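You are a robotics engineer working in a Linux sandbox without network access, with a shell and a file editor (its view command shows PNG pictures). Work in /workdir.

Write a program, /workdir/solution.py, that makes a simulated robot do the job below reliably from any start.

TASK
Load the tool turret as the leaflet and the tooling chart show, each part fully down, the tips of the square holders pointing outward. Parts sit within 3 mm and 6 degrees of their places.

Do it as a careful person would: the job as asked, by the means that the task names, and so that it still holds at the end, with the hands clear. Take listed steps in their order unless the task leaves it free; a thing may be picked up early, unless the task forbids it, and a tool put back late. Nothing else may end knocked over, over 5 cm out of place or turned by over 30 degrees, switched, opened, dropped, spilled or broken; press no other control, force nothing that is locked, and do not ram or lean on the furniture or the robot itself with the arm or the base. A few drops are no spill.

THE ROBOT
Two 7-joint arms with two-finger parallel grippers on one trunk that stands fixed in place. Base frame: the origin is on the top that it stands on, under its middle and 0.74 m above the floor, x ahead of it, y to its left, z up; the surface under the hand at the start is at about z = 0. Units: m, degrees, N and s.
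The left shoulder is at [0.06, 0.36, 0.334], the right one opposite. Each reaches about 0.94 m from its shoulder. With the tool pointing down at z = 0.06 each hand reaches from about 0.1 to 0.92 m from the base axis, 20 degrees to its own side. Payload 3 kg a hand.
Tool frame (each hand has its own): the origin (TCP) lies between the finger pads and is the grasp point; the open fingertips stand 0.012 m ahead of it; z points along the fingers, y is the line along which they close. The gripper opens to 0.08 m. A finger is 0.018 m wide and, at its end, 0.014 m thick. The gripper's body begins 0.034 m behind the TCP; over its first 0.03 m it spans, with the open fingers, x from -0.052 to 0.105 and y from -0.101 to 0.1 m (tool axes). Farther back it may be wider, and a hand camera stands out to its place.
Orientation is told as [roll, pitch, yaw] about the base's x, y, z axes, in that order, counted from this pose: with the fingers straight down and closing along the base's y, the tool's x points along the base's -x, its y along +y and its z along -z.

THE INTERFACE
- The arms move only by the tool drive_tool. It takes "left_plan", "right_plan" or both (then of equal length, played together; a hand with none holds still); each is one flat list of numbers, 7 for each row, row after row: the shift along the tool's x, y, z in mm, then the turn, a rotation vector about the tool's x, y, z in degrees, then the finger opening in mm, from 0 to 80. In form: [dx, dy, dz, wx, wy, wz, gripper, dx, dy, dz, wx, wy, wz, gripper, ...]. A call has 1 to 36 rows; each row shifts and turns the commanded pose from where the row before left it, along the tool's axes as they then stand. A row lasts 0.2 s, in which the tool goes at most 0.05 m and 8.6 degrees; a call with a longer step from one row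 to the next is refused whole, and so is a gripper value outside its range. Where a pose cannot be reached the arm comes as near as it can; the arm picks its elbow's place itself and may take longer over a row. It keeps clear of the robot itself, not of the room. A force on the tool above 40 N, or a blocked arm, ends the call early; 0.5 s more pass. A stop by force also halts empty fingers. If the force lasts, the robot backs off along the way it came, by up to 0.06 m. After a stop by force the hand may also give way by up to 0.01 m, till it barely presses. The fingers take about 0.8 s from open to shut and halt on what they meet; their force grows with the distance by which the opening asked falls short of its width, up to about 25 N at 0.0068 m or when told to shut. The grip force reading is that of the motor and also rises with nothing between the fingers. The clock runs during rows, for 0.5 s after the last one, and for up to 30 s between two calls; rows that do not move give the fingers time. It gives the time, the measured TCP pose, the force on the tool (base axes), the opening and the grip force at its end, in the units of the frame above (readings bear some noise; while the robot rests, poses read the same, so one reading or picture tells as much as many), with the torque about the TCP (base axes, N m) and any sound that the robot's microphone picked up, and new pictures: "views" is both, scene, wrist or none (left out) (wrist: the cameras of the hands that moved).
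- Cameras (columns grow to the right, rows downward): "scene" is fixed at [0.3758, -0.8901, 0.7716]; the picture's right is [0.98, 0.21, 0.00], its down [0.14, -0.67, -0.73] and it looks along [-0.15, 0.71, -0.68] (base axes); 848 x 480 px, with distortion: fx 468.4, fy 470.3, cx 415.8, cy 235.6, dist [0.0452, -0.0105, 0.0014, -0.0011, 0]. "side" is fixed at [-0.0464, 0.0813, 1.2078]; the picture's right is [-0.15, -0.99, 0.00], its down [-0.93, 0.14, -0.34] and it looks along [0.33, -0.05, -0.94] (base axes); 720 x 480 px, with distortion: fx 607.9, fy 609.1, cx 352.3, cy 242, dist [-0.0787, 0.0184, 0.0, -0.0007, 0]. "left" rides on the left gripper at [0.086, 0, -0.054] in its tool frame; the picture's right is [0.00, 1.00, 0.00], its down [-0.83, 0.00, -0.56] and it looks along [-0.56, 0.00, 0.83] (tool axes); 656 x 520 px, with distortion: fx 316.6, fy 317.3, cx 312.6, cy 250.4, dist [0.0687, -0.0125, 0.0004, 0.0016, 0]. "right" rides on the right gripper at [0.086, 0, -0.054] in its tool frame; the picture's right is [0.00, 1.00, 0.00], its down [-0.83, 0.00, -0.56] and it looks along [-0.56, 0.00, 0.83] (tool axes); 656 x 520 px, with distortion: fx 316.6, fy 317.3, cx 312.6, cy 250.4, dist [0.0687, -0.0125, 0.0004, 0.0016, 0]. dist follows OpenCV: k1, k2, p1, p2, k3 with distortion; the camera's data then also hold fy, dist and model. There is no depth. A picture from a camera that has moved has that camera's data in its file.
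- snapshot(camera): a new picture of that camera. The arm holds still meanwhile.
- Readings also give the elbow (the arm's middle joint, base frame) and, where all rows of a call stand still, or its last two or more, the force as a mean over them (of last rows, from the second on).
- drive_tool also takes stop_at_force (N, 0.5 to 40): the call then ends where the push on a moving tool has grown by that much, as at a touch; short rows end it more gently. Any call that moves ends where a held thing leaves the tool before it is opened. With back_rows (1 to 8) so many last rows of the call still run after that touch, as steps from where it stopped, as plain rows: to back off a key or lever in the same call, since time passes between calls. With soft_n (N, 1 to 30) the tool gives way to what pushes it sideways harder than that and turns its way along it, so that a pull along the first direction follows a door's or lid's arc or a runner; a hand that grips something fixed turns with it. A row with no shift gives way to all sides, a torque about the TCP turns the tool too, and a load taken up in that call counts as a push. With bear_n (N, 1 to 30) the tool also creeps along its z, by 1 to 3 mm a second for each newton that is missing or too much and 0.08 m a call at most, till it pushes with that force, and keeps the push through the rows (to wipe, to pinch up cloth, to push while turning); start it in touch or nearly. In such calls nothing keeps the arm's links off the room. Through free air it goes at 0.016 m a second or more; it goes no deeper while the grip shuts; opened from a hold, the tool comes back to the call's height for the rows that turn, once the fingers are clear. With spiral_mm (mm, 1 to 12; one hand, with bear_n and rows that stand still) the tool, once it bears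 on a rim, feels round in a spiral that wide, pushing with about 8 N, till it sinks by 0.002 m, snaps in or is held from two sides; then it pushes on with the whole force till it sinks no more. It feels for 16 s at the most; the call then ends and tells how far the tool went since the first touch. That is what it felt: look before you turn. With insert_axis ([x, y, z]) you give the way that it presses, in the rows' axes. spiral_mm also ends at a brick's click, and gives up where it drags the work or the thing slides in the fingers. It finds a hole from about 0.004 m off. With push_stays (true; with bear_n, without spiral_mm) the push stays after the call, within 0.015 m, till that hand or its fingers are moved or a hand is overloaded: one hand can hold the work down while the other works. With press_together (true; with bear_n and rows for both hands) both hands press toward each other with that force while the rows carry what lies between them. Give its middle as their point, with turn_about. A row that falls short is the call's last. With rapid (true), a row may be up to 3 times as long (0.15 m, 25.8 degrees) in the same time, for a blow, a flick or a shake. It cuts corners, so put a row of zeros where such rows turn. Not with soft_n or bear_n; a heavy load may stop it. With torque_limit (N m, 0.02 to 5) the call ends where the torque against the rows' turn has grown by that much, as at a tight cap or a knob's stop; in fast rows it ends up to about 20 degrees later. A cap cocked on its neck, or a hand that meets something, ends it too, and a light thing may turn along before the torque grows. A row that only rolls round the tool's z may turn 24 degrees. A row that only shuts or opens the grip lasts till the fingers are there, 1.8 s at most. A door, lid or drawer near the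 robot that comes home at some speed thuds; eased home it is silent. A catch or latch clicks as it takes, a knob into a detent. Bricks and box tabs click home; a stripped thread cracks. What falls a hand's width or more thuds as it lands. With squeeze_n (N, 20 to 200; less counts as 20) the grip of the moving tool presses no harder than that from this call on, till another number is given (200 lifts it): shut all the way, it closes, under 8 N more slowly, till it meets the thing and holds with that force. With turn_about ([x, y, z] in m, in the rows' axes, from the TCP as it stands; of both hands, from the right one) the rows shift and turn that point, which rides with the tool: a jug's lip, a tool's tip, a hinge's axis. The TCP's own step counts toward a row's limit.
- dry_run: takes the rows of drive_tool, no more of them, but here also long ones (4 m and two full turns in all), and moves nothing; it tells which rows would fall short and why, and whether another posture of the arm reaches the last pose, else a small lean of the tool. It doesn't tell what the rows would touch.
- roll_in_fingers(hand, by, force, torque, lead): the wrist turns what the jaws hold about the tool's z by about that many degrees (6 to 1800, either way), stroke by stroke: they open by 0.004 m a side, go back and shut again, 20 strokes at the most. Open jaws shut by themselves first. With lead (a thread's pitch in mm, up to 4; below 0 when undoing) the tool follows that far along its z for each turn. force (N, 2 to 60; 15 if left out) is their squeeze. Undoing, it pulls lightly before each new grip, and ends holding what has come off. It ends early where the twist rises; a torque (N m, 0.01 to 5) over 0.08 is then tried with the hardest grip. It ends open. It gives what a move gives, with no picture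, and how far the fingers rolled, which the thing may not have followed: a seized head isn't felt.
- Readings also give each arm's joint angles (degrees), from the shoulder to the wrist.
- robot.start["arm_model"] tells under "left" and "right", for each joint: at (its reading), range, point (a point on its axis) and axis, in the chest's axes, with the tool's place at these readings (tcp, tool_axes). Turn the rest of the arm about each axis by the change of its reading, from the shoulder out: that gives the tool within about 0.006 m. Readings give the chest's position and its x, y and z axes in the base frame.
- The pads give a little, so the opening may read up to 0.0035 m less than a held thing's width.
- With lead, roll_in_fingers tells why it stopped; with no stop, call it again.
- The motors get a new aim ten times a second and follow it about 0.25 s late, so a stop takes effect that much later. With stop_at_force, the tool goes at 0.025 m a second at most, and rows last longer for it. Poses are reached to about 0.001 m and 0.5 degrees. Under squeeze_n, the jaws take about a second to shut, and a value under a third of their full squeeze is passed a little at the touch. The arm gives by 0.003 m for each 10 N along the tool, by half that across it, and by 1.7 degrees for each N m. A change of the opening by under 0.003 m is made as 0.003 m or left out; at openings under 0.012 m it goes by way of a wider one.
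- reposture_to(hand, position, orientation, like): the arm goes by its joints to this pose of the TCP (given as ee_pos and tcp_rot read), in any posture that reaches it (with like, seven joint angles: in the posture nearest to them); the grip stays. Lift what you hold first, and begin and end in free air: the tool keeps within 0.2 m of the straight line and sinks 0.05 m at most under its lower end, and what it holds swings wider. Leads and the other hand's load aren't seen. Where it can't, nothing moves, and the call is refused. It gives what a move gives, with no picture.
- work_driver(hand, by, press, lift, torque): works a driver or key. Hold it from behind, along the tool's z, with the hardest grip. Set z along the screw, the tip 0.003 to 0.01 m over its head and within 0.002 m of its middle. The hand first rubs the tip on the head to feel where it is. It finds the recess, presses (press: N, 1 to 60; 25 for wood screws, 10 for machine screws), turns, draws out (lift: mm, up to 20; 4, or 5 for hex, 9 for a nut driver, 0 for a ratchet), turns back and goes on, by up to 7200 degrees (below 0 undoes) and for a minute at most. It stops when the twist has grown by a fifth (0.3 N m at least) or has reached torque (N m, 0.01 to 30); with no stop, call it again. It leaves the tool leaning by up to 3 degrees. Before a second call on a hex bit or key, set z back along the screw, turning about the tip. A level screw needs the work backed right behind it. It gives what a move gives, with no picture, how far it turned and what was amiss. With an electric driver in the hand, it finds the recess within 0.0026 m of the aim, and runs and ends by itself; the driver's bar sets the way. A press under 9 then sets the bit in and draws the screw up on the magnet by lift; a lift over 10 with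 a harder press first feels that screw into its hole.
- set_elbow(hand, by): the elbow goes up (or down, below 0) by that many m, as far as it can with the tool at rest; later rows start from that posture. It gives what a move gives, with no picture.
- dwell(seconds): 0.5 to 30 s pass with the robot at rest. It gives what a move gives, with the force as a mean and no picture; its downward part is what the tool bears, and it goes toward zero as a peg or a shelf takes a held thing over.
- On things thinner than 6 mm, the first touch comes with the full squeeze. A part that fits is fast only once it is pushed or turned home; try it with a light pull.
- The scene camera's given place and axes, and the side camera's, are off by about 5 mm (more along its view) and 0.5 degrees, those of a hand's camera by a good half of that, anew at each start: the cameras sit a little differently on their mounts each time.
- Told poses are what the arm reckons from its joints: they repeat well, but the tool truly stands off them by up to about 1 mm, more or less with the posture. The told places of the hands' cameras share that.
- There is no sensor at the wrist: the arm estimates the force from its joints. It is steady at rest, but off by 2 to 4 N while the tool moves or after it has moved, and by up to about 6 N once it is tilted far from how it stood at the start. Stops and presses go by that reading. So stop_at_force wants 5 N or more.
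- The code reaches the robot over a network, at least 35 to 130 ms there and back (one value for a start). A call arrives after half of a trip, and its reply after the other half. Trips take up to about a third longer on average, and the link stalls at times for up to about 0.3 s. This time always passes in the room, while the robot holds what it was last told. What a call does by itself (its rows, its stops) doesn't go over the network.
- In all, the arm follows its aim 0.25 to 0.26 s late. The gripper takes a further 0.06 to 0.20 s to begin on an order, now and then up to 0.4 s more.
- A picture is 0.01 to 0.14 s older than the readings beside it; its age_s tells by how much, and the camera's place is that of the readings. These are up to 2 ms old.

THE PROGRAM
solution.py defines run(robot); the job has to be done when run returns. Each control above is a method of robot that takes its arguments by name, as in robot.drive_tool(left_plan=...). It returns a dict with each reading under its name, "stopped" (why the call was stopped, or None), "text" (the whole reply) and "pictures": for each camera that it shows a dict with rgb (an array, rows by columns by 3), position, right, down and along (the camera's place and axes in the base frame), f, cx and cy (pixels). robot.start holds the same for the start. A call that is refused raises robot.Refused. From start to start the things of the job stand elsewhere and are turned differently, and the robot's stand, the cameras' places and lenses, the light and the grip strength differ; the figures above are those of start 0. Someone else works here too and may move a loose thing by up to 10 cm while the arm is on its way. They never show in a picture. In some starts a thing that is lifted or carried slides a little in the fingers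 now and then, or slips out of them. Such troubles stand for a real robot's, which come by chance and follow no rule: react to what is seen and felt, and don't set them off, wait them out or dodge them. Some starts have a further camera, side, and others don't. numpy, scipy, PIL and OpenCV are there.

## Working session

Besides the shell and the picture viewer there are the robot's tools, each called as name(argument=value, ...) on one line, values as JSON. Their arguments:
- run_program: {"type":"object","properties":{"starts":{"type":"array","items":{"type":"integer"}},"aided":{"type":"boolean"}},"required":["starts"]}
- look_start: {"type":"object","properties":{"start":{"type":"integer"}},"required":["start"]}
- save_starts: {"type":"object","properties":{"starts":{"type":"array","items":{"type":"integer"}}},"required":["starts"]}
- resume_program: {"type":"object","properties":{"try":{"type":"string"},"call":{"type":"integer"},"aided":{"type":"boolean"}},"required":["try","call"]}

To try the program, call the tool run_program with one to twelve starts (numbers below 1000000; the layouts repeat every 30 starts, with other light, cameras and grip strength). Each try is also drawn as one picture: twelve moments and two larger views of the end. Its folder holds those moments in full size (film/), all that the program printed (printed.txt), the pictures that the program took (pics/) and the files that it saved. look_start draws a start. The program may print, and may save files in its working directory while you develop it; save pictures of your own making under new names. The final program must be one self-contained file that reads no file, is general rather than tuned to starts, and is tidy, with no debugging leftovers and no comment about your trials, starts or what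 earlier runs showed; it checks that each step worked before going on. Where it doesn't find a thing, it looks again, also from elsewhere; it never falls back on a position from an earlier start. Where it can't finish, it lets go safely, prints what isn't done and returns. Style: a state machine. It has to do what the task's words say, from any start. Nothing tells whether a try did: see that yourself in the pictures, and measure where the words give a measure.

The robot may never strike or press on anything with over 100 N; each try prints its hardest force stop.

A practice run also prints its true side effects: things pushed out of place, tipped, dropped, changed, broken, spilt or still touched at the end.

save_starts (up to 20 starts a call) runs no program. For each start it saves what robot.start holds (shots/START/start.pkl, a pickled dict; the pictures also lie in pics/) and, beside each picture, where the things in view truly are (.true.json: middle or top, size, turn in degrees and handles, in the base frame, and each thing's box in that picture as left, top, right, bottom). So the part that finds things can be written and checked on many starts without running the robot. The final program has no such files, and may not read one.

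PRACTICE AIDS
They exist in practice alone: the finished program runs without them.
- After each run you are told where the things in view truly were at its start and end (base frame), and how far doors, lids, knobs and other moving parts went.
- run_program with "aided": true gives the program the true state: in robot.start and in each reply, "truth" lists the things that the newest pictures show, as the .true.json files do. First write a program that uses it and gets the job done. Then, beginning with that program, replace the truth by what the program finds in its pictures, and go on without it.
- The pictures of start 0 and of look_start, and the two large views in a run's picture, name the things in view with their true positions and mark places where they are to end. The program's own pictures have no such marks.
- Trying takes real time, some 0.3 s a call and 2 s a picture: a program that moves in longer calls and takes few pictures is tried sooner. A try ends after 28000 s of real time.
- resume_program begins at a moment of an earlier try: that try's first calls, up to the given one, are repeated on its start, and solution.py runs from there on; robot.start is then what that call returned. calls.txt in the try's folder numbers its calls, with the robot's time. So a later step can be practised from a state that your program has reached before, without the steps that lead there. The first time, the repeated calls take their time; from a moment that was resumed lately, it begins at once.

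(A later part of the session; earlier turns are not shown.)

```bash
cd /workdir; cat src/p7_planning.py
```

```text
# ---------------------------------------------------------------------------------- planning

Grip = namedtuple("Grip", "cost pose width")              # pose: the tool in the part's frame
Stance = namedtuple("Stance", "cost tool hover")          # hover: the joints with the tool risen
Plan = namedtuple("Plan", "cost arm part width pick goal job", defaults=[None])      # a nudge: width 0, goal a shift
EASY, HARD, NUDGE = 5.5, 11, 15                           # costs: taken at once; worth avoiding; that of a nudge
RISE, STRIDE = 0.075, 0.025
PLAY = 0.003                                              # the least gap between an open finger and its part
SPINS = spun(np.arange(24) * np.pi / 12)


@functools.cache
def grips(kind):
    """The ways to hold a part of that kind: both pads meet it well, and nothing else of the hand does."""
    shape, found = Thing(kind), []
    for hold in kind.holds:
        offsets = sorted({sign * offset for offset in hold.offsets for sign in (1, -1)})
        pads = np.array([[(x, y, z) for x in (-0.006, 0, 0.006) for z in (-0.003, 0.003, 0.009)]
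                         for y in (-hold.width / 2, hold.width / 2)])
        for height, offset, way, tilt in itertools.product(hold.heights, offsets, hold.ways, rad(np.arange(-180, 180, 15))):
            past_axis = 0.009 * (abs(np.sin(tilt)) + abs(np.cos(tilt))) - abs(offset)
            if kind.symmetric and way is ENDWISE:
                if offset < 0 or abs(tilt - np.pi / 2) > 0.01:
                    continue
            elif offset * np.sin(tilt) < -1e-6 or (kind.symmetric and past_axis < 0.0035):
                continue
            for flip in range(1 if kind.symmetric else 2):
                pose = frame(height * Z, way) @ frame(offset * X, turn(1, tilt) @ DOWN @ turn(2, flip * np.pi)) @ frame(-PAD * Z)
                if (shape.distance(apply(pose, pads)).min(1).max() < 0.0021
                        and shape.distance(apply(pose, BODY_POINTS)).min() > 0.004
                        and shape.distance(apply(pose, finger_points(hold.width + 0.002))).min() > 0.0009):
                    cost = 0.25 * hold.heights.index(height) + 80 * abs(offset) + 2 * (way is ENDWISE)
                    found.append(Grip(cost, pose, hold.width))
    return found


def cheapest(options):
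    return min(filter(None, options), key=lambda option: option.cost, default=None)


def lean_cost(tools):
    return 1.5 * np.arccos(np.clip(-tools[..., 2, 2], -1, 1)) ** 2


def holding(kind, poses, grip):
    """The tool poses with which the grip holds a part at any of these poses."""
    return (np.reshape(poses, (-1, 1, 4, 4)) @ (SPINS if kind.symmetric else SPINS[:1]) @ grip).reshape(-1, 4, 4)


def ranked(kind, *ends):
    """The grips worth trying for a part that has to be held at these poses, each after its least cost."""
    bounds = [(grip.cost + sum(lean_cost(holding(kind, poses, grip.pose)).min() for poses in ends), grip)
              for grip in grips(kind)]
    return sorted((pair for pair in bounds if pair[0] < 7), key=lambda pair: pair[0])


def hand_costs(tools, width, things, leeway=0.0):
    """The cost of coming down to each tool pose with the fingers just open; inf where there is no room."""
    costs, tight = np.where(tools[:, 2, 2] < 0.05, lean_cost(tools), np.inf), np.zeros(len(tools), bool)
    for height, weight in ((0, 1), (0.02, 0), (RISE, 0.3)):
        for points, wanted, scale in ((finger_points(width + 2 * PLAY), 0.0012, 0.002), (BODY_POINTS, 0.006, 0.006)):
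            free = np.isfinite(costs)
            gaps = clearance(things, apply(shifted(tools[free], height * Z), points), enough=wanted + 4 * scale) + leeway
            costs[free] += np.where(gaps > wanted / 4, 2 * weight * np.exp(np.minimum((wanted - gaps) / scale, 1)), np.inf)
            tight[free] |= gaps < wanted
    return costs + 7 * tight


def opening_for(tool, width, things):
    """The opening that shares the room fairly between the part and its neighbours."""
    for play in (0.008, 0.006, 0.0045):
        points = apply(shifted(tool, 0.004 * Z), finger_points(width + 2 * play))
        if clearance(things, points[None] + (0, 0, 0))[0] > 0.7 * play:
            return width + 2 * play
    return width + 2 * PLAY


def pushers(part, way):
    """Tool poses with the fingers together, low behind a part that is to be pushed that way; and their costs."""
    pitches, yaws = np.reshape(np.meshgrid(rad([0, 20, -20, 42, -42]), np.arange(12) * np.pi / 6), (2, -1))
    tools = frame(axes=tool_axes(pitches, yaws + np.arctan2(way[1], way[0])))
    tools = shifted(tools, -0.006 * tools[:, :3, 2])
    heights = apply(part.pose, part.kind.vertices)[:, 2]
    tips = heights.min() + np.clip(np.ptp(heights) / 2 - 0.005, 0.003, 0.012)
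    tools[:, 2, 3] += tips - apply(tools, finger_points(2 * PLAY))[..., 2].min(1)
    starts, costs = [], []
    for aside in np.array([0, 0.25, -0.25, 0.6, -0.6]) * part.kind.size:
        line = part.middle + aside * np.cross(Z, way) - np.arange(0.09, 0, -0.002)[:, None] * way
        gaps = part.distance(line)
        for gap in (0.014, 0.021) if gaps.min() < 0.006 else ():
            starts.append(line[np.argmax(gaps < gap)] * (1, 1, 0))
            costs.append(0.5 * np.sin(2 * yaws) ** 2 + 4 * abs(aside) / part.kind.size)
    return shifted(tools, np.array(starts)[:, None]).reshape(-1, 4, 4), np.ravel(costs)


class Planner:
    """Chooses arms, grips and postures for looking and for carrying."""

    def __init__(self, rig):
        self.rig, self.scene = rig, rig.scene
        self.assessed = set()                             # parts known to stay within easy reach
        self.known_picks = defaultdict(dict)              # by part and grip, while the scene stays as it is
        self.failed = []                                  # tool poses at which a grip went wrong
        self.nudged = []                                  # places from which a part was pushed away
        self.shifts = Counter()                           # how often each part was set aside

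    def stance(self, arm, tools, costs, near, things, rise=RISE):
        """The cheapest free posture for one of the tool poses from which the tool can rise; or None."""
        free = np.flatnonzero(np.isfinite(costs))
        postures = [arm.postures(tool, 110 if len(free) < 8 else 50) for tool in tools[free]]
        which = np.repeat(free, [len(joints) for joints in postures])
        joints = np.vstack(postures + [np.zeros((0, 7))])

        def strain(joints):
            return (np.exp(-abs(arm.slack(joints)) / 0.12).sum(-1) + 0.12 * norm((joints - HOME) * JOINT_WEIGHTS)
                    + 0.07 * joints[..., 2] ** 2 + 0.05 * joints[..., 4] ** 2 + 0.1 * norm((joints - near) * JOINT_WEIGHTS))

        order = np.argsort(costs[which] + 2 * strain(joints))
        for first in range(0, min(len(order), 600), 100):
            batch = order[first:first + 100]
            room = self.rig.link_room(arm, joints[batch], things, PARK)
            batch, room = batch[room > 0], room[room > 0]
            if not len(batch):
                continue
            way = arm.follow(joints[batch], [shifted(tools[which[batch]], z * Z) for z in np.linspace(0, rise, 4)])
            room = np.minimum(room, self.rig.link_room(arm, way[:, -1], things, PARK))
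            swing = norm(np.diff(way, axis=1)).max(1)
            good = (room > 0) & (arm.slack(way).min((1, 2)) > rad(3)) & (swing < 0.22)
            for barred in arm.barred:
                good &= norm(way[:, -1] - barred) > 0.8
            totals = (costs[which[batch]] + strain(way[:, 0]) + strain(way[:, -1]) + np.exp(-abs(room) / 0.012)
                      + 10 * np.maximum(swing - 0.1, 0))
            if good.any():
                best = np.where(good, totals, np.inf).argmin()
                return Stance(totals[best], tools[which[batch[best]]], way[best, -1])
        return None

    def viewpoint(self, arm, tools):
        """A stance for the first of the tool poses, or one that costs clearly less; or None."""
        tools = np.reshape(tools, (-1, 4, 4))
        free = clearance(self.scene.things, apply(tools, HAND_BALLS), HAND_RADII) > 0.015
        return self.stance(arm, tools, np.where(free, 0.02 * np.arange(len(tools)), np.inf), arm.joints, self.scene.things, 0)

    def picks(self, part, grip, things):
        """The stances, by arm, in which the part can be taken with the grip."""
        tools = holding(part.kind, part.pose, grip.pose)
        costs = hand_costs(tools, grip.width, things)
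        for tool in self.failed:
            costs += 4 * (norm(apply(tools, HAND_BALLS) - apply(tool, HAND_BALLS)).max(1) < 0.02)
        stances = {arm: self.stance(arm, tools, costs, arm.joints, things) for arm in self.rig.arms}
        return {arm: stance for arm, stance in stances.items() if stance}

    def effort(self, part, things):
        """The cost of picking the part up among these things, unless it is plainly easy."""
        least = np.inf
        for bound, grip in ranked(part.kind, part.pose):
            if bound > least - 0.8 or least < 2:
                break
            least = min([least] + [grip.cost + stance.cost for stance in self.picks(part, grip, things).values()])
        return least

    def carry(self, part, goals):
        """The cheapest plan to take the part to the first of the goals that is easy to get to; or None.

        Each goal is one or more poses that are equally good.
        """
        things, picks, best = self.scene.without(part), self.known_picks[part], None
        for goal in goals:
            for bound, grip in ranked(part.kind, part.pose, goal):
                if best and bound > best.cost - 1.2:
                    break
                if id(grip) not in picks:
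                    picks[id(grip)] = self.picks(part, grip, things)
                starts = {arm: start for arm, start in picks[id(grip)].items()
                          if not best or grip.cost + start.cost < best.cost - 1}
                if not starts:
                    continue
                tools = holding(part.kind, goal, grip.pose)
                costs = hand_costs(tools, grip.width, things)
                for arm, start in starts.items():
                    end = self.stance(arm, tools, costs, start.hover, things)
                    if end and (not best or grip.cost + start.cost + end.cost < best.cost):
                        best = Plan(grip.cost + start.cost + end.cost, arm, part, grip.width, start, goal)
            if best and best.cost - best.pick.cost < EASY:
                break
        return best

    def set_down(self, arm, goal):
        """The stance in which the arm's load is at the goal; or None."""
        tools = holding(arm.load.kind, goal, inverse(arm.load.pose))
        costs = hand_costs(tools, round(arm.opening, 3), self.scene.things, 0.0015)
        return self.stance(arm, tools, costs, arm.joints, self.scene.things)

    def openness(self, part, places):
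        """The room for the part at these places, and their merit, which also counts the arms' reach."""
        room = np.min([thing.distance(places) for thing in self.scene.without(part)]
                      + [-self.scene.bench.kind.key.sideways(places) - 0.05], 0)
        reach = np.min([abs(norm(places[:, :2] - arm.shoulder[:2]) - 0.42) for arm in self.rig.arms], 0)
        chance = self.scene.chance.normal(0, 0.004, len(places))
        return room, np.minimum(room, 0.14) - 0.3 * np.maximum(reach - 0.08, 0) + chance

    def rests(self, part):
        """Goals where a part can be set aside in the open, from upright to as tilted as it is now.

        A part that stands on its head may also be let go at a slant, so that it tips onto its side.
        """
        kind = part.kind
        places = at_height(np.mgrid[0.16:0.56:0.02, -0.8:0.8:0.02].reshape(2, -1).T, 0.02)
        room, merit = self.openness(part, places)
        away = norm(places[:, :2] - part.middle[:2])
        merit = np.where((room < kind.size + 0.01) | (away < 0.05), -np.inf, merit - 0.04 * away)
        spots = []
        while len(spots) < 5 and np.isfinite(merit.max()):
            spots.append(places[merit.argmax(), :2])
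            merit[norm(places[:, :2] - spots[-1]) < 0.12] = -np.inf
        ways = sorted(kind.rests + [turn(1, rad(30)) @ kind.rests[1]], key=lambda axes: -axes[2, 2])
        for axes in (axes for axes in ways if axes[2, 2] > part.axis[2] - 0.1):
            standing = abs(axes[2, 2]) > 0.99
            yaws = np.arange(1 if standing and kind.symmetric else 8) * np.pi / 4
            if not standing or kind.length < 10 * kind.shank.radius:
                yield from (kind.resting(spot, turn(2, yaws) @ axes) for spot in spots)
            if axes[2, 2] > 0.99:
                yield from (seat @ spun(yaws) for seat in self.scene.free_seats(kind, HOLDER_STAND, TOOL_STAND))

    def in_the_way(self, seat, loose):
        """The loose parts that keep a part from coming down onto its seat."""
        points = np.vstack([apply(shifted(seat.pose, z * Z), seat.kind.surface) for z in (0, 0.03, 0.06)])
        return [part for part in loose if part.distance(points).min() < 0.002]

    def rescue(self, part, seats, fixed):
        """A plan to set the part aside, if what goes into the turret before it would hem it in; or None."""
        last = max(index for index, (kind, _) in enumerate(JOBS) if kind is part.kind)
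        future = list(seats.values())[:max(last, len(STEPS[0]))]
        near = min(norm(other.middle - part.middle) for other in future) < 0.2
        later = self.effort(part, fixed + future) if near else 0
        if later < 4 or self.effort(part, fixed) >= later - 1.5:
            self.assessed.add(part)
        elif self.effort(part, self.scene.without(part)) < later - 1:
            return self.aside(part)
        return None

    def aside(self, part):
        """A plan to set the part aside, as upright as it fairly can be; or None."""
        plans = []
        if self.shifts[part] < 4 and not self.scene.carries(part):
            for _, goals in itertools.groupby(self.rests(part), lambda goal: round(goal[0, 2, 2], 1)):
                plans += filter(None, [self.carry(part, goals)])
                if plans and plans[-1].cost - plans[-1].pick.cost < 7.5 + 2 * self.shifts[part]:
                    return plans[-1]
        return cheapest(plans)

    def outlook(self, part, way):
        """What it would cost to get at the part after a push, and whether there is room for it."""
        things, pose = self.scene.without(part), shifted(part.pose, way)
        room, merit = self.openness(part, part.middle[None] + way)
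        if room[0] < 0.005 or clearance(things, apply(pose, part.kind.surface)[None])[0] < -0.008:
            return np.inf
        handy = defaultdict(list)
        for grip in (grip for grip in grips(part.kind) if grip.cost < 0.9):
            handy[grip.width] += [tool for tool in holding(part.kind, pose, grip.pose) if tool[2, 2] < -0.95]
        ease = min([12] + [hand_costs(np.array(tools), width, things).min() for width, tools in handy.items() if tools])
        return ease - 60 * merit[0] + 12 * norm(way) + sum(3 for place in self.nudged if norm(place - part.middle - way) < 0.02)

    def nudge(self, part):
        """A plan to push a part that is hard to grip toward the open; or None."""
        things, options = self.scene.without(part), []
        for way in at_height(circle(1, 16, self.scene.chance.random()), 0):
            outlooks = itertools.takewhile(np.isfinite, (self.outlook(part, steps * STRIDE * way) for steps in range(1, 7)))
            options += [(outlook, tuple(way), steps) for steps, outlook in enumerate(outlooks, 1)]

        @functools.cache
        def hands(way, steps):
            tools, costs = hands(way, steps - 1) if steps else pushers(part, np.array(way))
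            costs = np.maximum(costs, hand_costs(shifted(tools, steps * STRIDE * np.array(way)), 0, things + [part] * (not steps))
                               + (0 if steps else costs))
            return tools[np.isfinite(costs)], costs[np.isfinite(costs)]

        for _, way, steps in sorted(options):
            plans, push = [], steps * STRIDE * np.array(way)
            for arm in self.rig.arms:
                if start := self.stance(arm, *hands(way, steps), arm.joints, things):
                    path = arm.follow(start.hover, [start.tool, *between(start.tool, shifted(start.tool, push), 6)])
                    if arm.slack(path).min() > rad(2) and self.rig.link_room(arm, path, things, PARK).min() > 0:
                        plans.append(Plan(NUDGE + 0.1 * start.cost, arm, part, 0, start, push))
            if plans:
                return cheapest(plans)
        return None

    def next_carry(self, jobs, placed):
        """A plan that does one of the jobs, or else makes way for one; or None."""
        self.known_picks.clear()
        seats = loaded(self.scene.all(TURRET)[0], placed)
        loose = [part for part in self.scene.all(*PARTS) if part not in placed.values()]
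        loose.sort(key=lambda part: -round(part.axis[2], 1))
        for part in loose:
            if part not in self.assessed and (plan := self.rescue(part, seats, self.scene.without(*loose))):
                return plan
        plans, obstacles = [], []
        wanted = [part for part in loose if any(part.kind is kind for kind, _ in jobs)]
        for job, part in itertools.product(jobs, wanted):
            if part.kind is job[0]:
                blocking = self.in_the_way(seats[job], [other for other in loose if other is not part])
                obstacles += blocking
                if not blocking and not self.scene.carries(part) and (plan := self.carry(part, [seats[job].pose])):
                    plans.append(plan._replace(job=job))
                    if plan.cost < EASY:
                        return plans[-1]
        near = [other for part in wanted + [seats[job] for job in jobs] for other in loose
                if norm(other.middle - part.middle) < 0.12]
        for part in dict.fromkeys(obstacles + wanted + near):
            if any(plan.cost < HARD for plan in plans):
                break
            if not (plans and self.shifts[part] and part.axis[2] > 0.99):
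                plans += filter(None, [self.aside(part)])
        for part in obstacles + wanted:
            if not any(plan.cost < NUDGE + 2 for plan in plans) and not self.scene.carries(part):
                plans += filter(None, [self.nudge(part)])
        return cheapest(plans)
```

```bash
cd /workdir; cat src/p3_arm.py src/p6_motion.py
```

```text
# ---------------------------------------------------------------------------------- the robot

DOWN = np.diag([-1.0, 1.0, -1.0])                         # the tool's axes at roll = pitch = yaw = 0
CAMERA = frame((0.086, 0, -0.054), turn(1, rad(-34.2)) @ turn(2, np.pi / 2))
WIDEST = 0.08
PAD = 0.003                                               # the pads' middle lies so far ahead of the TCP
HAND_BODY = [Solid(oblong(-0.023, 0.023, -0.104, 0.104, 0.006), -0.125, -0.034),
             box(-0.053, -0.02, -0.019, 0.019, -0.08, -0.043),
             profile_xz([(0.098, -0.046), (0.072, -0.064), (0.086, -0.083), (0.112, -0.066)], 0.014),
             profile_xz([(0.03, -0.087), (0.03, -0.098), (0.08, -0.077), (0.076, -0.066)], 0.006),
             Solid(0.046, -0.16, -0.105), box(-0.03, 0.03, -0.1, 0.1, -0.152, -0.108)]
BODY_POINTS = np.vstack([solid.surface(spacing) for solid, spacing
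                         in zip(HAND_BODY, (0.011, 0.01, 0.01, 0.012, 0.018, 0.025))])
HAND_BALLS = np.array([(0, y, z) for y in (-0.075, -0.025, 0.025, 0.075) for z in (-0.06, -0.115)]
                      + [(0.09, 0, -0.064), (0.05, 0, -0.08), (-0.03, 0, -0.06), (0, -0.04, -0.01), (0, 0.04, -0.01)])
HAND_RADII = np.array([0.038] * 8 + [0.025, 0.025, 0.032, 0.03, 0.03])

# Balls that fill the right arm's links: the joint, from, to, radius. The left arm is its mirror image.
LINKS = [(0, (0, 0, -0.19), (0, 0, -0.12), 0.058), (0, (0, -0.02, -0.09), (0, -0.07, 0), 0.06),
         (1, (0, 0.07, 0), (0, 0.02, 0.09), 0.06), (1, (0, 0, 0.12), (0, 0, 0.23), 0.06),
         (2, (0, 0, 0.24), (0.0825, 0.052, 0.316), 0.061), (3, (0, -0.052, 0), (-0.0825, 0, 0.09), 0.061),
         (4, (0, 0, -0.28), (0, 0, -0.215), 0.058), (4, (0, 0.04, -0.18), (0, 0.085, -0.09), 0.04),
         (4, (0, 0.08, -0.03), (0, 0.06, 0), 0.052), (5, (0, 0, 0), (-0.088, 0, 0), 0.05),
         (5, (-0.088, 0, -0.045), (-0.088, 0, 0.06), 0.047)]
BALL_JOINT = np.repeat([link[0] for link in LINKS], 3)
BALL_PLACE = np.vstack([np.linspace(link[1], link[2], 3) for link in LINKS])
BALL_RADII = np.r_[np.repeat([link[3] for link in LINKS], 3), HAND_RADII]
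TRUNK, FOREARM, MOVING_LINKS = slice(0, 12), slice(21, None), slice(6, len(BALL_JOINT))
UPPER_ARM, LOWER_ARM, WRIST = np.array([0.0825, 0, 0.316]), np.array([-0.0825, 0, 0.384]), np.array([-0.088, 0, 0.207])


def fingers(opening):
    """The solids of both fingers in the tool frame."""
    solids = []
    for side in (turn(2, np.pi / 2), turn(2, -np.pi / 2)):
        pose = frame(side @ (X * opening / 2), side @ turn(0, np.pi / 2))
        solids += [Solid([(0, -0.006), (0.0145, -0.006), (0.0145, 0.012), (0, 0.012)], -0.009, 0.009, pose=pose),
                   Solid([(0.006, -0.034), (0.027, -0.034), (0.027, -0.027), (0.0145, -0.006), (0.004, -0.006)],
                         -0.0105, 0.0105, pose=pose)]
    return solids


@functools.cache
def finger_points(opening):
    return np.vstack([solid.surface(0.005) for solid in fingers(opening)])


def tool_axes(pitch, yaw):
    return turn(2, yaw) @ turn(1, pitch) @ DOWN


def looking(target, distance, yaw, dip):
    """The tool pose whose camera looks at the target, toward yaw and so far below the horizon."""
    axes = tool_axes(dip - rad(55.8), yaw) @ CAMERA[:3, :3]
    return frame(target - distance * axes[:, 2], axes) @ inverse(CAMERA)


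class Arm:
    """Kinematics and state of one arm."""

    def __init__(self, name, start):
        model = start["arm_model"][name]
        self.name = name
        self.side = 1 if name == "left" else -1
        self.shoulder = np.add(start["chest position"], model["point"][0])
        self.low, self.high = rad(model["range"]).T
        self.signs = np.array([-self.side, 1] * 3 + [-self.side])
        self.mirror = np.array([1, -self.side, 1])
        self.mount = np.eye(4)                            # correction of the camera's told pose
        self.white = None                                 # how the camera shows a grey as light as the bench
        self.asked = WIDEST                               # the opening last asked for
        self.load = None                                  # the part in the fingers, in the tool frame
        self.barred = []                                  # postures to which no way was found
        self.read(start)

    def read(self, reply):
        def value(key):
            return np.array(reply[f"{self.name}_{key}"], float)
        self.pose = frame(value("ee_pos"), Rotation.from_euler("xyz", value("tcp_rot"), True).as_matrix() @ DOWN)
        self.joints, self.force, self.opening = rad(value("joint angles")), value("force"), float(value("width"))

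    def chain(self, joints):
        """Origins and axes of the seven links; the last is the tool."""
        angles = np.moveaxis(joints * self.signs, -1, 0)
        axes = list(itertools.accumulate((turn(2 - i % 2, a) for i, a in enumerate(angles)), np.matmul))
        elbow = self.shoulder + axes[2] @ UPPER_ARM
        wrist = elbow + axes[3] @ LOWER_ARM
        shoulder = np.broadcast_to(self.shoulder, elbow.shape)
        return np.stack([shoulder] * 3 + [elbow, wrist, wrist, wrist + axes[5] @ WRIST], -2), np.stack(axes, -3)

    def tool(self, joints):
        origins, axes = self.chain(joints)
        return frame(origins[..., 6, :], axes[..., 6, :, :])

    def balls(self, joints):
        origins, axes = self.chain(joints)
        links = origins[..., BALL_JOINT, :] + np.einsum("...kij,kj->...ki", axes[..., BALL_JOINT, :, :],
                                                       BALL_PLACE * self.mirror)
        return np.concatenate([links, apply(frame(origins[..., 6, :], axes[..., 6, :, :]), HAND_BALLS)], -2)

    def slack(self, joints):
        """How far each joint is from its nearer end."""
        return np.minimum(joints - self.low, self.high - joints)

    def postures(self, pose, count=110):
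        """Joint angles that reach the pose, for a sweep of the last joint."""
        q7 = np.linspace(self.low[6], self.high[6], count) * self.signs[6]
        hand = pose[:3, :3] @ turn(2, -q7)
        span = pose[:3, 3] - hand @ WRIST - self.shoulder
        bend = (norm(span) ** 2 - UPPER_ARM @ UPPER_ARM - LOWER_ARM @ LOWER_ARM) / (2 * norm(UPPER_ARM) * norm(LOWER_ARM))
        q4 = np.arccos(np.clip(bend, -1, 1)) + angle_between(UPPER_ARM, LOWER_ARM)
        in_forearm = turn(1, -q4) @ UPPER_ARM + LOWER_ARM
        in_hand = np.einsum("nji,nj->ni", hand, span)
        sine = -in_hand[:, 1] / in_forearm[:, 0]
        valid = (abs(bend) < 1) & (abs(sine) < 1)
        first = np.arcsin(np.clip(sine, -1, 1))
        found = []
        for q5 in (first, np.copysign(np.pi, first) - first):
            q6 = np.arctan2(in_forearm[:, 0] * np.cos(q5), in_forearm[:, 2]) - np.arctan2(in_hand[:, 0], in_hand[:, 2])
            q6 = (q6 + np.pi / 2) % (2 * np.pi) - np.pi / 2
            upper = hand @ turn(1, -q6) @ turn(2, -q5) @ turn(1, -q4)
            for way in (1, -1):
                joints = self.signs * np.c_[np.arctan2(way * upper[:, 1, 2], way * upper[:, 0, 2]),
                                            way * np.arccos(np.clip(upper[:, 2, 2], -1, 1)),
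                                            np.arctan2(way * upper[:, 2, 1], -way * upper[:, 2, 0]), q4, q5, q6, q7]
                found.append(joints[valid & (self.slack(joints).min(1) > rad(1))])
        return np.vstack(found)

    def follow(self, joints, poses):
        """The joint angles along a way of the tool, from each of the given postures, with least motion."""
        path = []
        for pose in poses:
            for _ in range(2):
                origins, axes = self.chain(joints)
                lines = np.stack([axes[..., i, :, 2 - i % 2] for i in range(7)], -2) * self.signs[:, None]
                jacobian = np.concatenate([np.cross(lines, origins[..., 6:, :] - origins), lines], -1)
                error = np.concatenate([pose[..., :3, 3] - origins[..., 6, :],
                                        rotvec(pose[..., :3, :3] @ np.swapaxes(axes[..., 6, :, :], -1, -2))], -1)
                square = np.swapaxes(jacobian, -1, -2) @ jacobian + 1e-6 * np.eye(6)
                joints = joints + (jacobian @ np.linalg.solve(square, error[..., None]))[..., 0]
            path.append(joints)
        return np.stack(path, -2)

    def own_gap(self, balls):
        """The gap between the forearm and hand and the arm's own shoulder."""
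        gaps = norm(balls[..., FOREARM, None, :] - balls[..., None, TRUNK, :])
        return (gaps - BALL_RADII[FOREARM, None] - BALL_RADII[TRUNK]).min((-1, -2))



# ------------------------------------------------------------------------------------ motion

HOME = rad([-12, -33, -2, 146, -1, 67, -13])
PARK = rad([-65, -30, 0, 135, 0, 75, -13])
JOINT_WEIGHTS = np.array([1, 1, 0.8, 0.8, 0.4, 0.4, 0.25])
TRAVEL_GAP, LINK_GAP = 0.018, 0.012


class Trouble(Exception):
    """A step did not go as planned."""


class NoWay(Trouble):
    """An arm cannot get to a posture; nothing was touched."""


class Rig:
    """The robot, and the moves that keep it clear of the scene."""

    def __init__(self, robot):
        self.robot = robot
        self.arms = [Arm(name, robot.start) for name in ("left", "right")]
        self.scene = Scene(self.arms)

    def other(self, arm):
        return self.arms[arm is self.arms[0]]

    def command(self, control, **arguments):
        """Runs a control and tells why it was stopped, if it was."""
        reply = getattr(self.robot, control)(**arguments)
        for arm in self.arms:
            arm.read(reply)
        return reply["stopped"]

    def drive(self, arm, goal, step=0.03, **options):
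        """Takes the tool straight to the goal, and tells why it was stopped, if it was."""
        offset = inverse(arm.pose) @ goal
        count = int(max(norm(offset[:3, 3]) / step, norm(rotvec(offset[:3, :3])) / rad(6))) + 1
        way = np.concatenate([arm.pose[None], between(arm.pose, goal, count)])
        steps = inverse(way[:-1]) @ way[1:]
        rows = np.c_[steps[:, :3, 3] * 1000, np.degrees(rotvec(steps[:, :3, :3])), np.full(count, arm.asked * 1000)]
        for first in range(0, count, 36):
            stopped = self.command("drive_tool", **{f"{arm.name}_plan": rows[first:first + 36].ravel().tolist()}, **options)
            if stopped:
                return stopped
        return None

    def feel(self, arm, goal, step, force):
        """A straight move that ends at a touch. The force reading drifts, so a stop has to repeat."""
        for attempt in range(4):
            before = arm.pose
            stopped = self.drive(arm, goal, step, stop_at_force=force)
            if not stopped or norm(arm.pose[:3, 3] - goal[:3, 3]) < 0.004 or "left the tool" in stopped:
                break
            if attempt and norm(arm.pose[:3, 3] - before[:3, 3]) < 0.002:
                break
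        return stopped

    def glide(self, arm, goal, step=0.03, force=None):
        """A straight move that has to arrive."""
        stopped = self.feel(arm, goal, step, force) if force else self.drive(arm, goal, step)
        if norm(arm.pose[:3, 3] - goal[:3, 3]) > 0.003:
            if stopped:
                raise Trouble(f"the {arm.name} hand was stopped on its way")
            arm.barred.append(arm.joints)
            raise NoWay(f"the {arm.name} hand does not reach")

    def rise(self, arm, height):
        """Lifts the tool by that much, or as far as the arm follows freely."""
        poses = between(arm.pose, shifted(arm.pose, height * Z), 8)
        way = arm.follow(arm.joints, poses)
        room = self.link_room(arm, way, self.scene.things, self.other(arm).joints)
        free = np.cumprod((arm.slack(way).min(1) > rad(1)) & (room > min(room[0], 0) - 0.004)).sum()
        if free and height > 0.002:
            self.drive(arm, poses[free - 1], 0.015)

    def set_fingers(self, arm, opening):
        arm.asked = min(opening, WIDEST)
        self.command("drive_tool", **{f"{arm.name}_plan": [0.0] * 6 + [arm.asked * 1000]})

    def link_room(self, arm, joints, things, other_joints):
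        """By how much the links in each posture are farther from everything than they must be."""
        balls, others = arm.balls(joints), self.other(arm).balls(other_joints)
        apart = (norm(balls[:, 6:, None] - others) - BALL_RADII[6:, None] - BALL_RADII).min((1, 2))
        clear = clearance(things, balls[:, MOVING_LINKS], BALL_RADII[MOVING_LINKS], 0.08)
        return np.min([clear - LINK_GAP, apart - 0.02, arm.own_gap(balls) + 0.002], 0)

    def room(self, arm, joints):
        """The same for the whole arm, with its fingers and its load, when it travels."""
        things = self.scene.things
        points = [BODY_POINTS, finger_points(round(arm.opening, 3))]
        if arm.load:
            points.append(apply(arm.load.pose, arm.load.kind.surface))
        clear = clearance(things, apply(arm.tool(joints), np.vstack(points)[::2]), enough=TRAVEL_GAP + 0.01)
        return np.minimum(clear - TRAVEL_GAP, self.link_room(arm, joints, things, self.other(arm).joints))

    def route(self, arm, goal, shunned):
        """Postures that lead to the goal on free straight joint moves: a lazily checked road map."""
        nodes = np.array([arm.joints, goal])
        least = np.minimum(self.room(arm, nodes) - 0.003, 0)
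        verdicts = {}

        def free(i, j):
            if (i, j) not in verdicts:
                share = np.linspace(0, 1, int(norm((nodes[i] - nodes[j]) * JOINT_WEIGHTS) / 0.035) + 3)
                limit = sum(least[k] * np.clip(1 - abs(share - at) * len(share) / 6, 0, 1)
                            for k, at in ((i, 0), (j, 1)) if k < 2)
                way = nodes[i] + share[:, None] * (nodes[j] - nodes[i])
                verdicts[i, j] = (not any(norm(way - joints).min() < 0.1 for joints in shunned)
                                  and all((self.room(arm, way[k::3]) >= (limit + 0 * share)[k::3]).all() for k in range(3)))
            return verdicts[i, j]

        raised = [arm.follow(joints, between(pose, shifted(pose, 0.18 * Z), 6))[1::2]
                  for joints, pose in zip(nodes, arm.tool(nodes))]
        fresh = np.vstack(raised + [HOME, PARK])
        for spread in (0.2, 0.3, 0.4, 0.5, 0.7):
            fresh = fresh[(arm.slack(fresh).min(1) > rad(3)) & (self.room(arm, fresh) > 0)]
            nodes = np.vstack([nodes, fresh])
            costs = norm((nodes[:, None] - nodes) * JOINT_WEIGHTS) + 0.3
            for _ in range(60):
                for (i, j), verdict in verdicts.items():
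                    costs[i, j] = costs[j, i] = costs[i, j] * verdict
                before = dijkstra(costs, indices=1, return_predecessors=True)[1]
                path = [0]
                while before[path[-1]] >= 0:
                    path.append(before[path[-1]])
                if path[-1] != 1:
                    break
                if all(free(*sorted(pair)) for pair in zip(path, path[1:])):
                    return nodes[path[1:]]
            mix = self.scene.chance.dirichlet([0.5] * 3, 24) @ np.array([nodes[0], goal, HOME])
            fresh = mix + self.scene.chance.normal(0, spread, mix.shape)
        arm.barred.append(goal)
        raise NoWay(f"no free way for the {arm.name} arm")

    def legs(self, arm, start, end):
        """Splits a joint move into legs on which the tool goes nearly straight."""
        places = arm.tool(np.linspace(start, end, 9))[:, :3, 3]
        bulge = norm(places - np.linspace(places[0], places[-1], 9)).max()
        sag = min(places[0, 2], places[-1, 2]) - places[:, 2].min()
        if bulge < 0.09 and sag < 0.025 and abs(end - start).max() < rad(110):
            return [end]
        return self.legs(arm, start, (start + end) / 2) + self.legs(arm, (start + end) / 2, end)

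    def travel(self, arm, goal):
        """Takes the arm to a posture through free air."""
        shunned = []
        for _ in range(5):
            path = [arm.joints, *self.route(arm, goal, shunned)]
            for joints in [leg for pair in zip(path, path[1:]) for leg in self.legs(arm, *pair)]:
                if not self.hop(arm, joints):
                    shunned.append((arm.joints + joints) / 2)
                    break
                if abs(arm.joints - joints).max() > rad(20):
                    break
            else:
                return
        arm.barred.append(goal)
        raise NoWay(f"the {arm.name} arm does not get to its posture")

    def hop(self, arm, joints):
        """One leg of a travel, by the joints or else straight; tells whether the robot took it."""
        pose = arm.tool(joints)
        angles = Rotation.from_matrix(pose[:3, :3] @ DOWN).as_euler("xyz", True)
        try:
            stopped = self.command("reposture_to", hand=arm.name, position=pose[:3, 3].tolist(),
                                   orientation=angles.tolist(), like=np.degrees(joints).tolist())
        except self.robot.Refused:
            way = arm.follow(arm.joints, between(arm.pose, pose, 24))
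            if arm.slack(way).min() < rad(1) or self.room(arm, way).min() < -0.006:
                return False
            stopped = self.drive(arm, pose)
        if stopped:
            raise Trouble(f"the {arm.name} arm was stopped ({stopped})")
        return True

    def park(self, arm):
        if abs(arm.joints - PARK).max() > rad(20):
            self.travel(arm, PARK)
```

```bash
cd /workdir; ls dev runs; cat dev/lk.py; cat dev/tr.py; cat dev/x_drop.py; cat dev/build.py
```

```text
dev:
__pycache__
all.sh
ba0.py
build.py
c1.py
c2.py
cal0.npy
col.pkl
data.py
dr.py
dry.py
ed.py
exp1.py
fake.py
hook.py
kin0.py
lib0.py
lib1.py
lk.py
m1.py
m2.py
m3.py
mc.py
mont.py
p1.py
p2.py
pf.py
pl.py
safe_017.py
scenes
shp.py
sl.py
so.py
so2.py
so3.py
so4.py
st.py
survey.py
t1.py
t2.py
t3.py
top.py
tr.py
truth.py
tt.py
v1.py
v2.py
v3.py
v4.py
v5.py
v6.py
vis0.py
why.py
why2.py
why3.py
x_drop.py
x_dry.py
x_keep.py
x_prof.py
x_survey.py

runs:
002_start1
004_start0
005_start0
006_start0
007_start15
007_start3
008_start1
008_start13
008_start15
008_start22
008_start23
008_start25
008_start27
008_start28
008_start3
008_start4
008_start7
008_start8
009_start10
009_start11
009_start12
009_start14
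009_start2
009_start30
009_start5
009_start6
009_start9
010_start16
010_start17
010_start18
010_start19
010_start20
010_start21
010_start24
010_start26
010_start29
011_start0
011_start2
012_start0
013_start1
013_start3
013_start5
013_start6
013_start7
013_start9
014_start0
014_start3
015_start22
016_start13
016_start22
016_start23
016_start3
016_start4
016_start8
017_start31
017_start36
018_start100
018_start101
018_start102
018_start104
"""Rebuild the looks of a recorded run."""
import sys,time,os,glob,pickle;sys.path.insert(0,'/workdir/dev')
from build import source
from mont import mont
import tr as TRM
TRACE=[]
def trace(*a): TRACE.append(a)
exec(compile(source(),'sol','exec'))
np.set_printoptions(precision=2,suppress=True,linewidth=190)
KINDS={k.name:k for k in [*PARTS,*FURNITURE,MAST,FOOT]}
class Run:
    def __init__(s,run):
        s.p=TRM.path(run);s.L,s.T=TRM.load(run)
        files=[f for f in sorted(glob.glob(s.p+'/pics/*.png'),key=lambda f:int(os.path.basename(f).split('_')[0])) if not os.path.basename(f).startswith('000_')]
        idx=[i for i,l in enumerate(s.L) if l[0]=='snapshot'];s.files=dict(zip(idx,files));s.snaps={t[0]:t for t in s.T if t[2]=='snap'}
    def look(s,i,arms=None):
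        _,_,_,v,scn=s.snaps[i];j=i
        while s.L[j][0]=='snapshot' or isinstance(s.L[j][2],str): j-=1
        own=arms is None
        arms=arms or [Arm(h,s.L[0][2]) for h in('left','right')]
        for a in arms: a.read(s.L[j][2])
        k=int(v['arm']=='right');arm=arms[k]
        if own: arm.mount=v['mount'];arm.white=v['white']
        arm.load=v['load'] and Thing(KINDS[v['load'][0]],v['load'][1])
        p=dict(s.L[i][2]['pictures'][arm.name]);p['rgb']=cv2.imread(s.files[i])[:,:,::-1].copy()
        view=View(arm,arms[1-k],p)
        if arm.white is not None: view.develop()
        sc=Scene(arms);sc.things[:]=[Thing(KINDS[n],P) for n,P in scn['things'] if n in KINDS];sc.things+=[Thing(prop(t.kind),t.pose) for t in sc.all(*BOARDS)]
        if scn['bench'] is not None:
            lo,hi=scn['bench'].min(0),scn['bench'].max(0);sc.bench=Thing(Kind('bench',[box(lo[0],hi[0],lo[1],hi[1],-0.001,0,'bench')]));sc.things.append(Thing(Kind('wall',[box(hi[0]+0.015,1,lo[1],hi[1],0,0.9)])))
        view.truth=s.L[i][2].get('truth') or []
        return view,sc,arm
def draw(view,things,z=1,crop=None,dots=True,others=None):
    im=np.ascontiguousarray(cv2.resize(view.rgb[:,:,::-1],None,fx=z,fy=z,interpolation=cv2.INTER_CUBIC));m=cv2.resize(view.open*1,None,fx=z,fy=z,interpolation=0)==0;im[m]=im[m]*0.7
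    for t in things if dots else []:
        p,n,c=view.outline(t,others or things)
        for u,v in ((view.project(apply(t.pose,p))+0.5)*z).astype(int): im[v,u]=(0,255,0) if t.kind in PARTS else (255,0,255)
    if crop: x,y,w,h=(int(c*z) for c in crop);im=im[y:y+h,x:x+w]
    return im
if __name__=='__main__':
    r=Run(sys.argv[1]);ims=[]
    full='-f' in sys.argv
    for i in [int(x) for x in sys.argv[2:] if x[0]!='-']:
        v,sc,arm=r.look(i);th=sc.things+([Thing(arm.load.kind,v.tool@arm.load.pose)] if arm.load else [])
        ims.append(draw(v,th) if full else draw(v,th,2,(215,200,200,290)))
    mont(ims,'/workdir/view/a.png',3 if full else 4)
"""Print the trace of a run, with the truth beside it.  tr.py RUN [from to] [-g]"""
import sys,pickle,numpy as np,glob
from scipy.spatial.transform import Rotation as R
np.set_printoptions(precision=2,suppress=True,linewidth=200)
TN={'round holder':'round tool holder','square holder':'square tool holder','red stopper':'blanking stopper','sleeve':'reducing sleeve'}
MID={'round holder':(0,0,.034),'square holder':(.012,0,.0325),'red stopper':(0,0,.022),'sleeve':(0,0,.019),'stock stop':(0,0,.034),'twist drill':(0,0,.058),'reamer':(0,0,.045),'boring bar':(0,0,.046),'holder stand':(0,0,.019),'tool stand':(0,0,.016)}
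def path(run): return glob.glob(f'/workdir/runs/{run}')[0]
def load(run):
    p=path(run);return pickle.load(open(p+'/rec.pkl','rb')),pickle.load(open(p+'/trace.pkl','rb'))
def mid(th): return (th[1]@np.r_[MID[th[0]],1])[:3]
def tilt(P): return np.degrees(np.arccos(np.clip(P[2,2],-1,1)))
def vs(L,i,th):
    j=i
    while j>0 and L[j][0]!='snapshot': j-=1
    T=[t for t in (L[j][2].get('truth') or []) if t['name']==TN.get(th[0],th[0])]
    if not T: return None
    t=min(T,key=lambda t:np.linalg.norm(mid(th)-t['centre']));return (mid(th)-t['centre'])*1000,t['tilt']
def err(L,i,th):
    v=vs(L,i,th)
    return '' if v is None else f'err{np.round(v[0],1)} tilt {tilt(th[1]):.1f}/{v[1]}'
if __name__=='__main__':
    a=[x for x in sys.argv[1:] if x[0]!='-'];L,T=load(a[0]);lo,hi=(int(a[1]),int(a[2])) if len(a)>2 else (0,1e9)
    last=lo
    for i,cpu,tag,*x in T:
        if not lo<=i<=hi: continue
        for k in range(last+1,i+1):
            r=L[k][2]
            if isinstance(r,str): 'found no way' in r or print(k,'REFUSED',L[k][0],r[:150])
            elif r.get('stopped'): ('changed by as much' in r['stopped'] or 'it sank' in r['stopped']) or print(k,'STOP',r['stopped'][:90])
        last=i
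        if tag=='state':
            if x[0] in('REVIEW','INSPECT','LET_GO','DROPPED','GIVEUP','NUDGE') or '-s' in sys.argv: print(i,f'--{x[0]} cpu {cpu:.0f} real {L[i][3]:.0f}')
        elif tag=='plan':
            p=x[0];print(i,'== PLAN',p and f"{p['part'][0]} {np.round(mid(p['part'])*1000)} tilt {tilt(p['part'][1]):.0f} {p['arm']} lean {180-tilt(p['tool']):.0f} cost {p['cost']:.1f} job {p['job']} q {np.round(np.degrees(p['hover'])).astype(int)}")
        elif tag=='confirm' and ('-c' in sys.argv or x[1][2]<0.6 or x[1][3]<0.33): print(i,'confirm',x[0][0],x[1][1:],'moved',np.round((x[0][1]-x[2])[:3,3]*1000,1),err(L,i,x[0]))
        elif tag=='measure' and '-q' not in sys.argv: print(i,'measure',x[1][1:],'d',np.round((mid(x[0])-mid((x[0][0],x[2])))*1000,1),'rot %.1f'%np.degrees(np.linalg.norm(R.from_matrix(x[0][1][:3,:3]@x[2][:3,:3].T).as_rotvec())),err(L,i,x[0]))
        elif tag=='register' and '-r' in sys.argv: print(i,'register',np.round(x[0]*1000,1),round(x[1],2))
        elif tag=='glance' and (x[1][2]<0.5 or '-g' in sys.argv): print(i,'glance',x[0][0],x[1][1:],err(L,i,x[0]))
        elif tag=='flange' and ('-q' not in sys.argv or abs(x[1]-0.0005)>0.0003): print(i,'flange %.2f'%(x[1]*1000),err(L,i,x[0]))
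        elif tag=='grip' and '-q' not in sys.argv: print(i,'grip',x[1],x[2])
        elif tag in('lower','spiral'): print(i,tag,'short %.1f'%(x[1]*1000),x[2],(x[0] or '')[31:50])
        elif tag in('lead','socket','settle') and '-l' in sys.argv: print(i,tag,x[0][0],np.round(mid(x[0])*1000) if x[0][0] in MID else '',round(tilt(x[0][1])),*[v[1:] for v in x[1:]])
    print('calls',len(L),'cpu %.0f real %.0f'%(T[-1][1],L[-1][3]))

# dev only: drop each part once, somewhere on its way
import random as _r
_Loader = Loader
class Loader(_Loader):
    dropped = Counter()
    def __init__(self, robot):
        super().__init__(robot)
        self.rng = np.random.default_rng(int(abs(robot.start['right_ee_pos'][0]*1e4+robot.start['left_ee_pos'][1]*1e4)))
        self.skip = []
    def slip(self):
        self.dropped[self.plan.job] += 1
        self.arm.asked = self.arm.opening + 0.008
        self.rig.set_fingers(self.arm, self.arm.asked)
        self.rig.command("dwell", seconds=1.0)
        self.arm.opening = 0.0
        trace("state", "DROPPED")
        raise Trouble(f"(test) dropped the {self.arm.load.kind.name}")
    def recover(self):
        if self.arm.load and self.arm.opening == 0.0: self.rig.set_fingers(self.arm, 0)
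        return super().recover()
    def lift(self):
        self.fate = self.rng.random() if self.plan.job and not self.dropped[self.plan.job] else 1
        if self.fate < 0.5:
            self.rig.rise(self.arm, self.rng.uniform(0.035, 0.075)); self.slip()
        return super().lift()
    def carry(self):
        if self.fate < 0.7:
            self.fate = 1
            way = (self.plan.goal - self.arm.pose)[:3, 3] * (1, 1, 0)
            goal = shifted(self.arm.pose, way / norm(way) * min(0.05, norm(way)) * self.rng.random() + 0.02 * Z)
            path = self.arm.follow(self.arm.joints, between(self.arm.pose, goal, 5))
            if self.arm.slack(path).min() > 0.03 and self.rig.room(self.arm, path).min() > -0.01: self.rig.drive(self.arm, goal)
            self.slip()
        return super().carry()
    def align(self):
        if self.fate < 0.78:
            self.fate = 1; self.slip()
        return super().align()
    def choose(self):
        state = super().choose()
        if state is State.LET_GO and self.plan is None and not self.inspected:
            placed = self.scene.placed()
            step = next(s for s in STEPS if any(j not in placed for j in s))
            print("(test) GIVE UP", [(k.name, n) for k, n in step if (k, n) not in placed], dict((k.name, n) for k, n in self.scene.missing().items()))
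            trace("state", "GIVEUP")
            lost = [n for k, n in step if (k, n) not in placed]
            for s in STEPS: s[:] = [j for j in s if j in placed or j[1] not in lost]
            self.searches = 0
            return State.CHOOSE
        return state
MOST_TROUBLES, MOST_CARRIES, MOST_SEARCHES = 60, 90, 2
import sys,glob,re
def source(extra=None, upto=None):
    fs=sorted(glob.glob('/workdir/src/p*.py'))
    if upto: fs=[f for f in fs if any(u in f for u in upto)]
    s=''.join(open(f).read() for f in fs)
    return s+(open(extra).read() if extra else '')
HOOK='''

_run = run
def run(robot):
    r=REC[0]=Rec(robot); TR.clear()
    try: _run(r)
    finally: r.save(); pickle.dump(TR,open('trace.pkl','wb'))
'''
if __name__=='__main__':
    a=sys.argv[1:]
    s=source(a[1] if len(a)>1 else None)
    if a and a[0]=='dev': s+='\n'+open('/workdir/dev/hook.py').read()+HOOK
    else:
        s=re.sub(r'^ *trace\(.*\)\n','',s,flags=re.M);s=re.sub(r'\n{4,}','\n\n\n',s)
    open('/workdir/solution.py','w').write(s); print(len(s.splitlines()),'lines')
```

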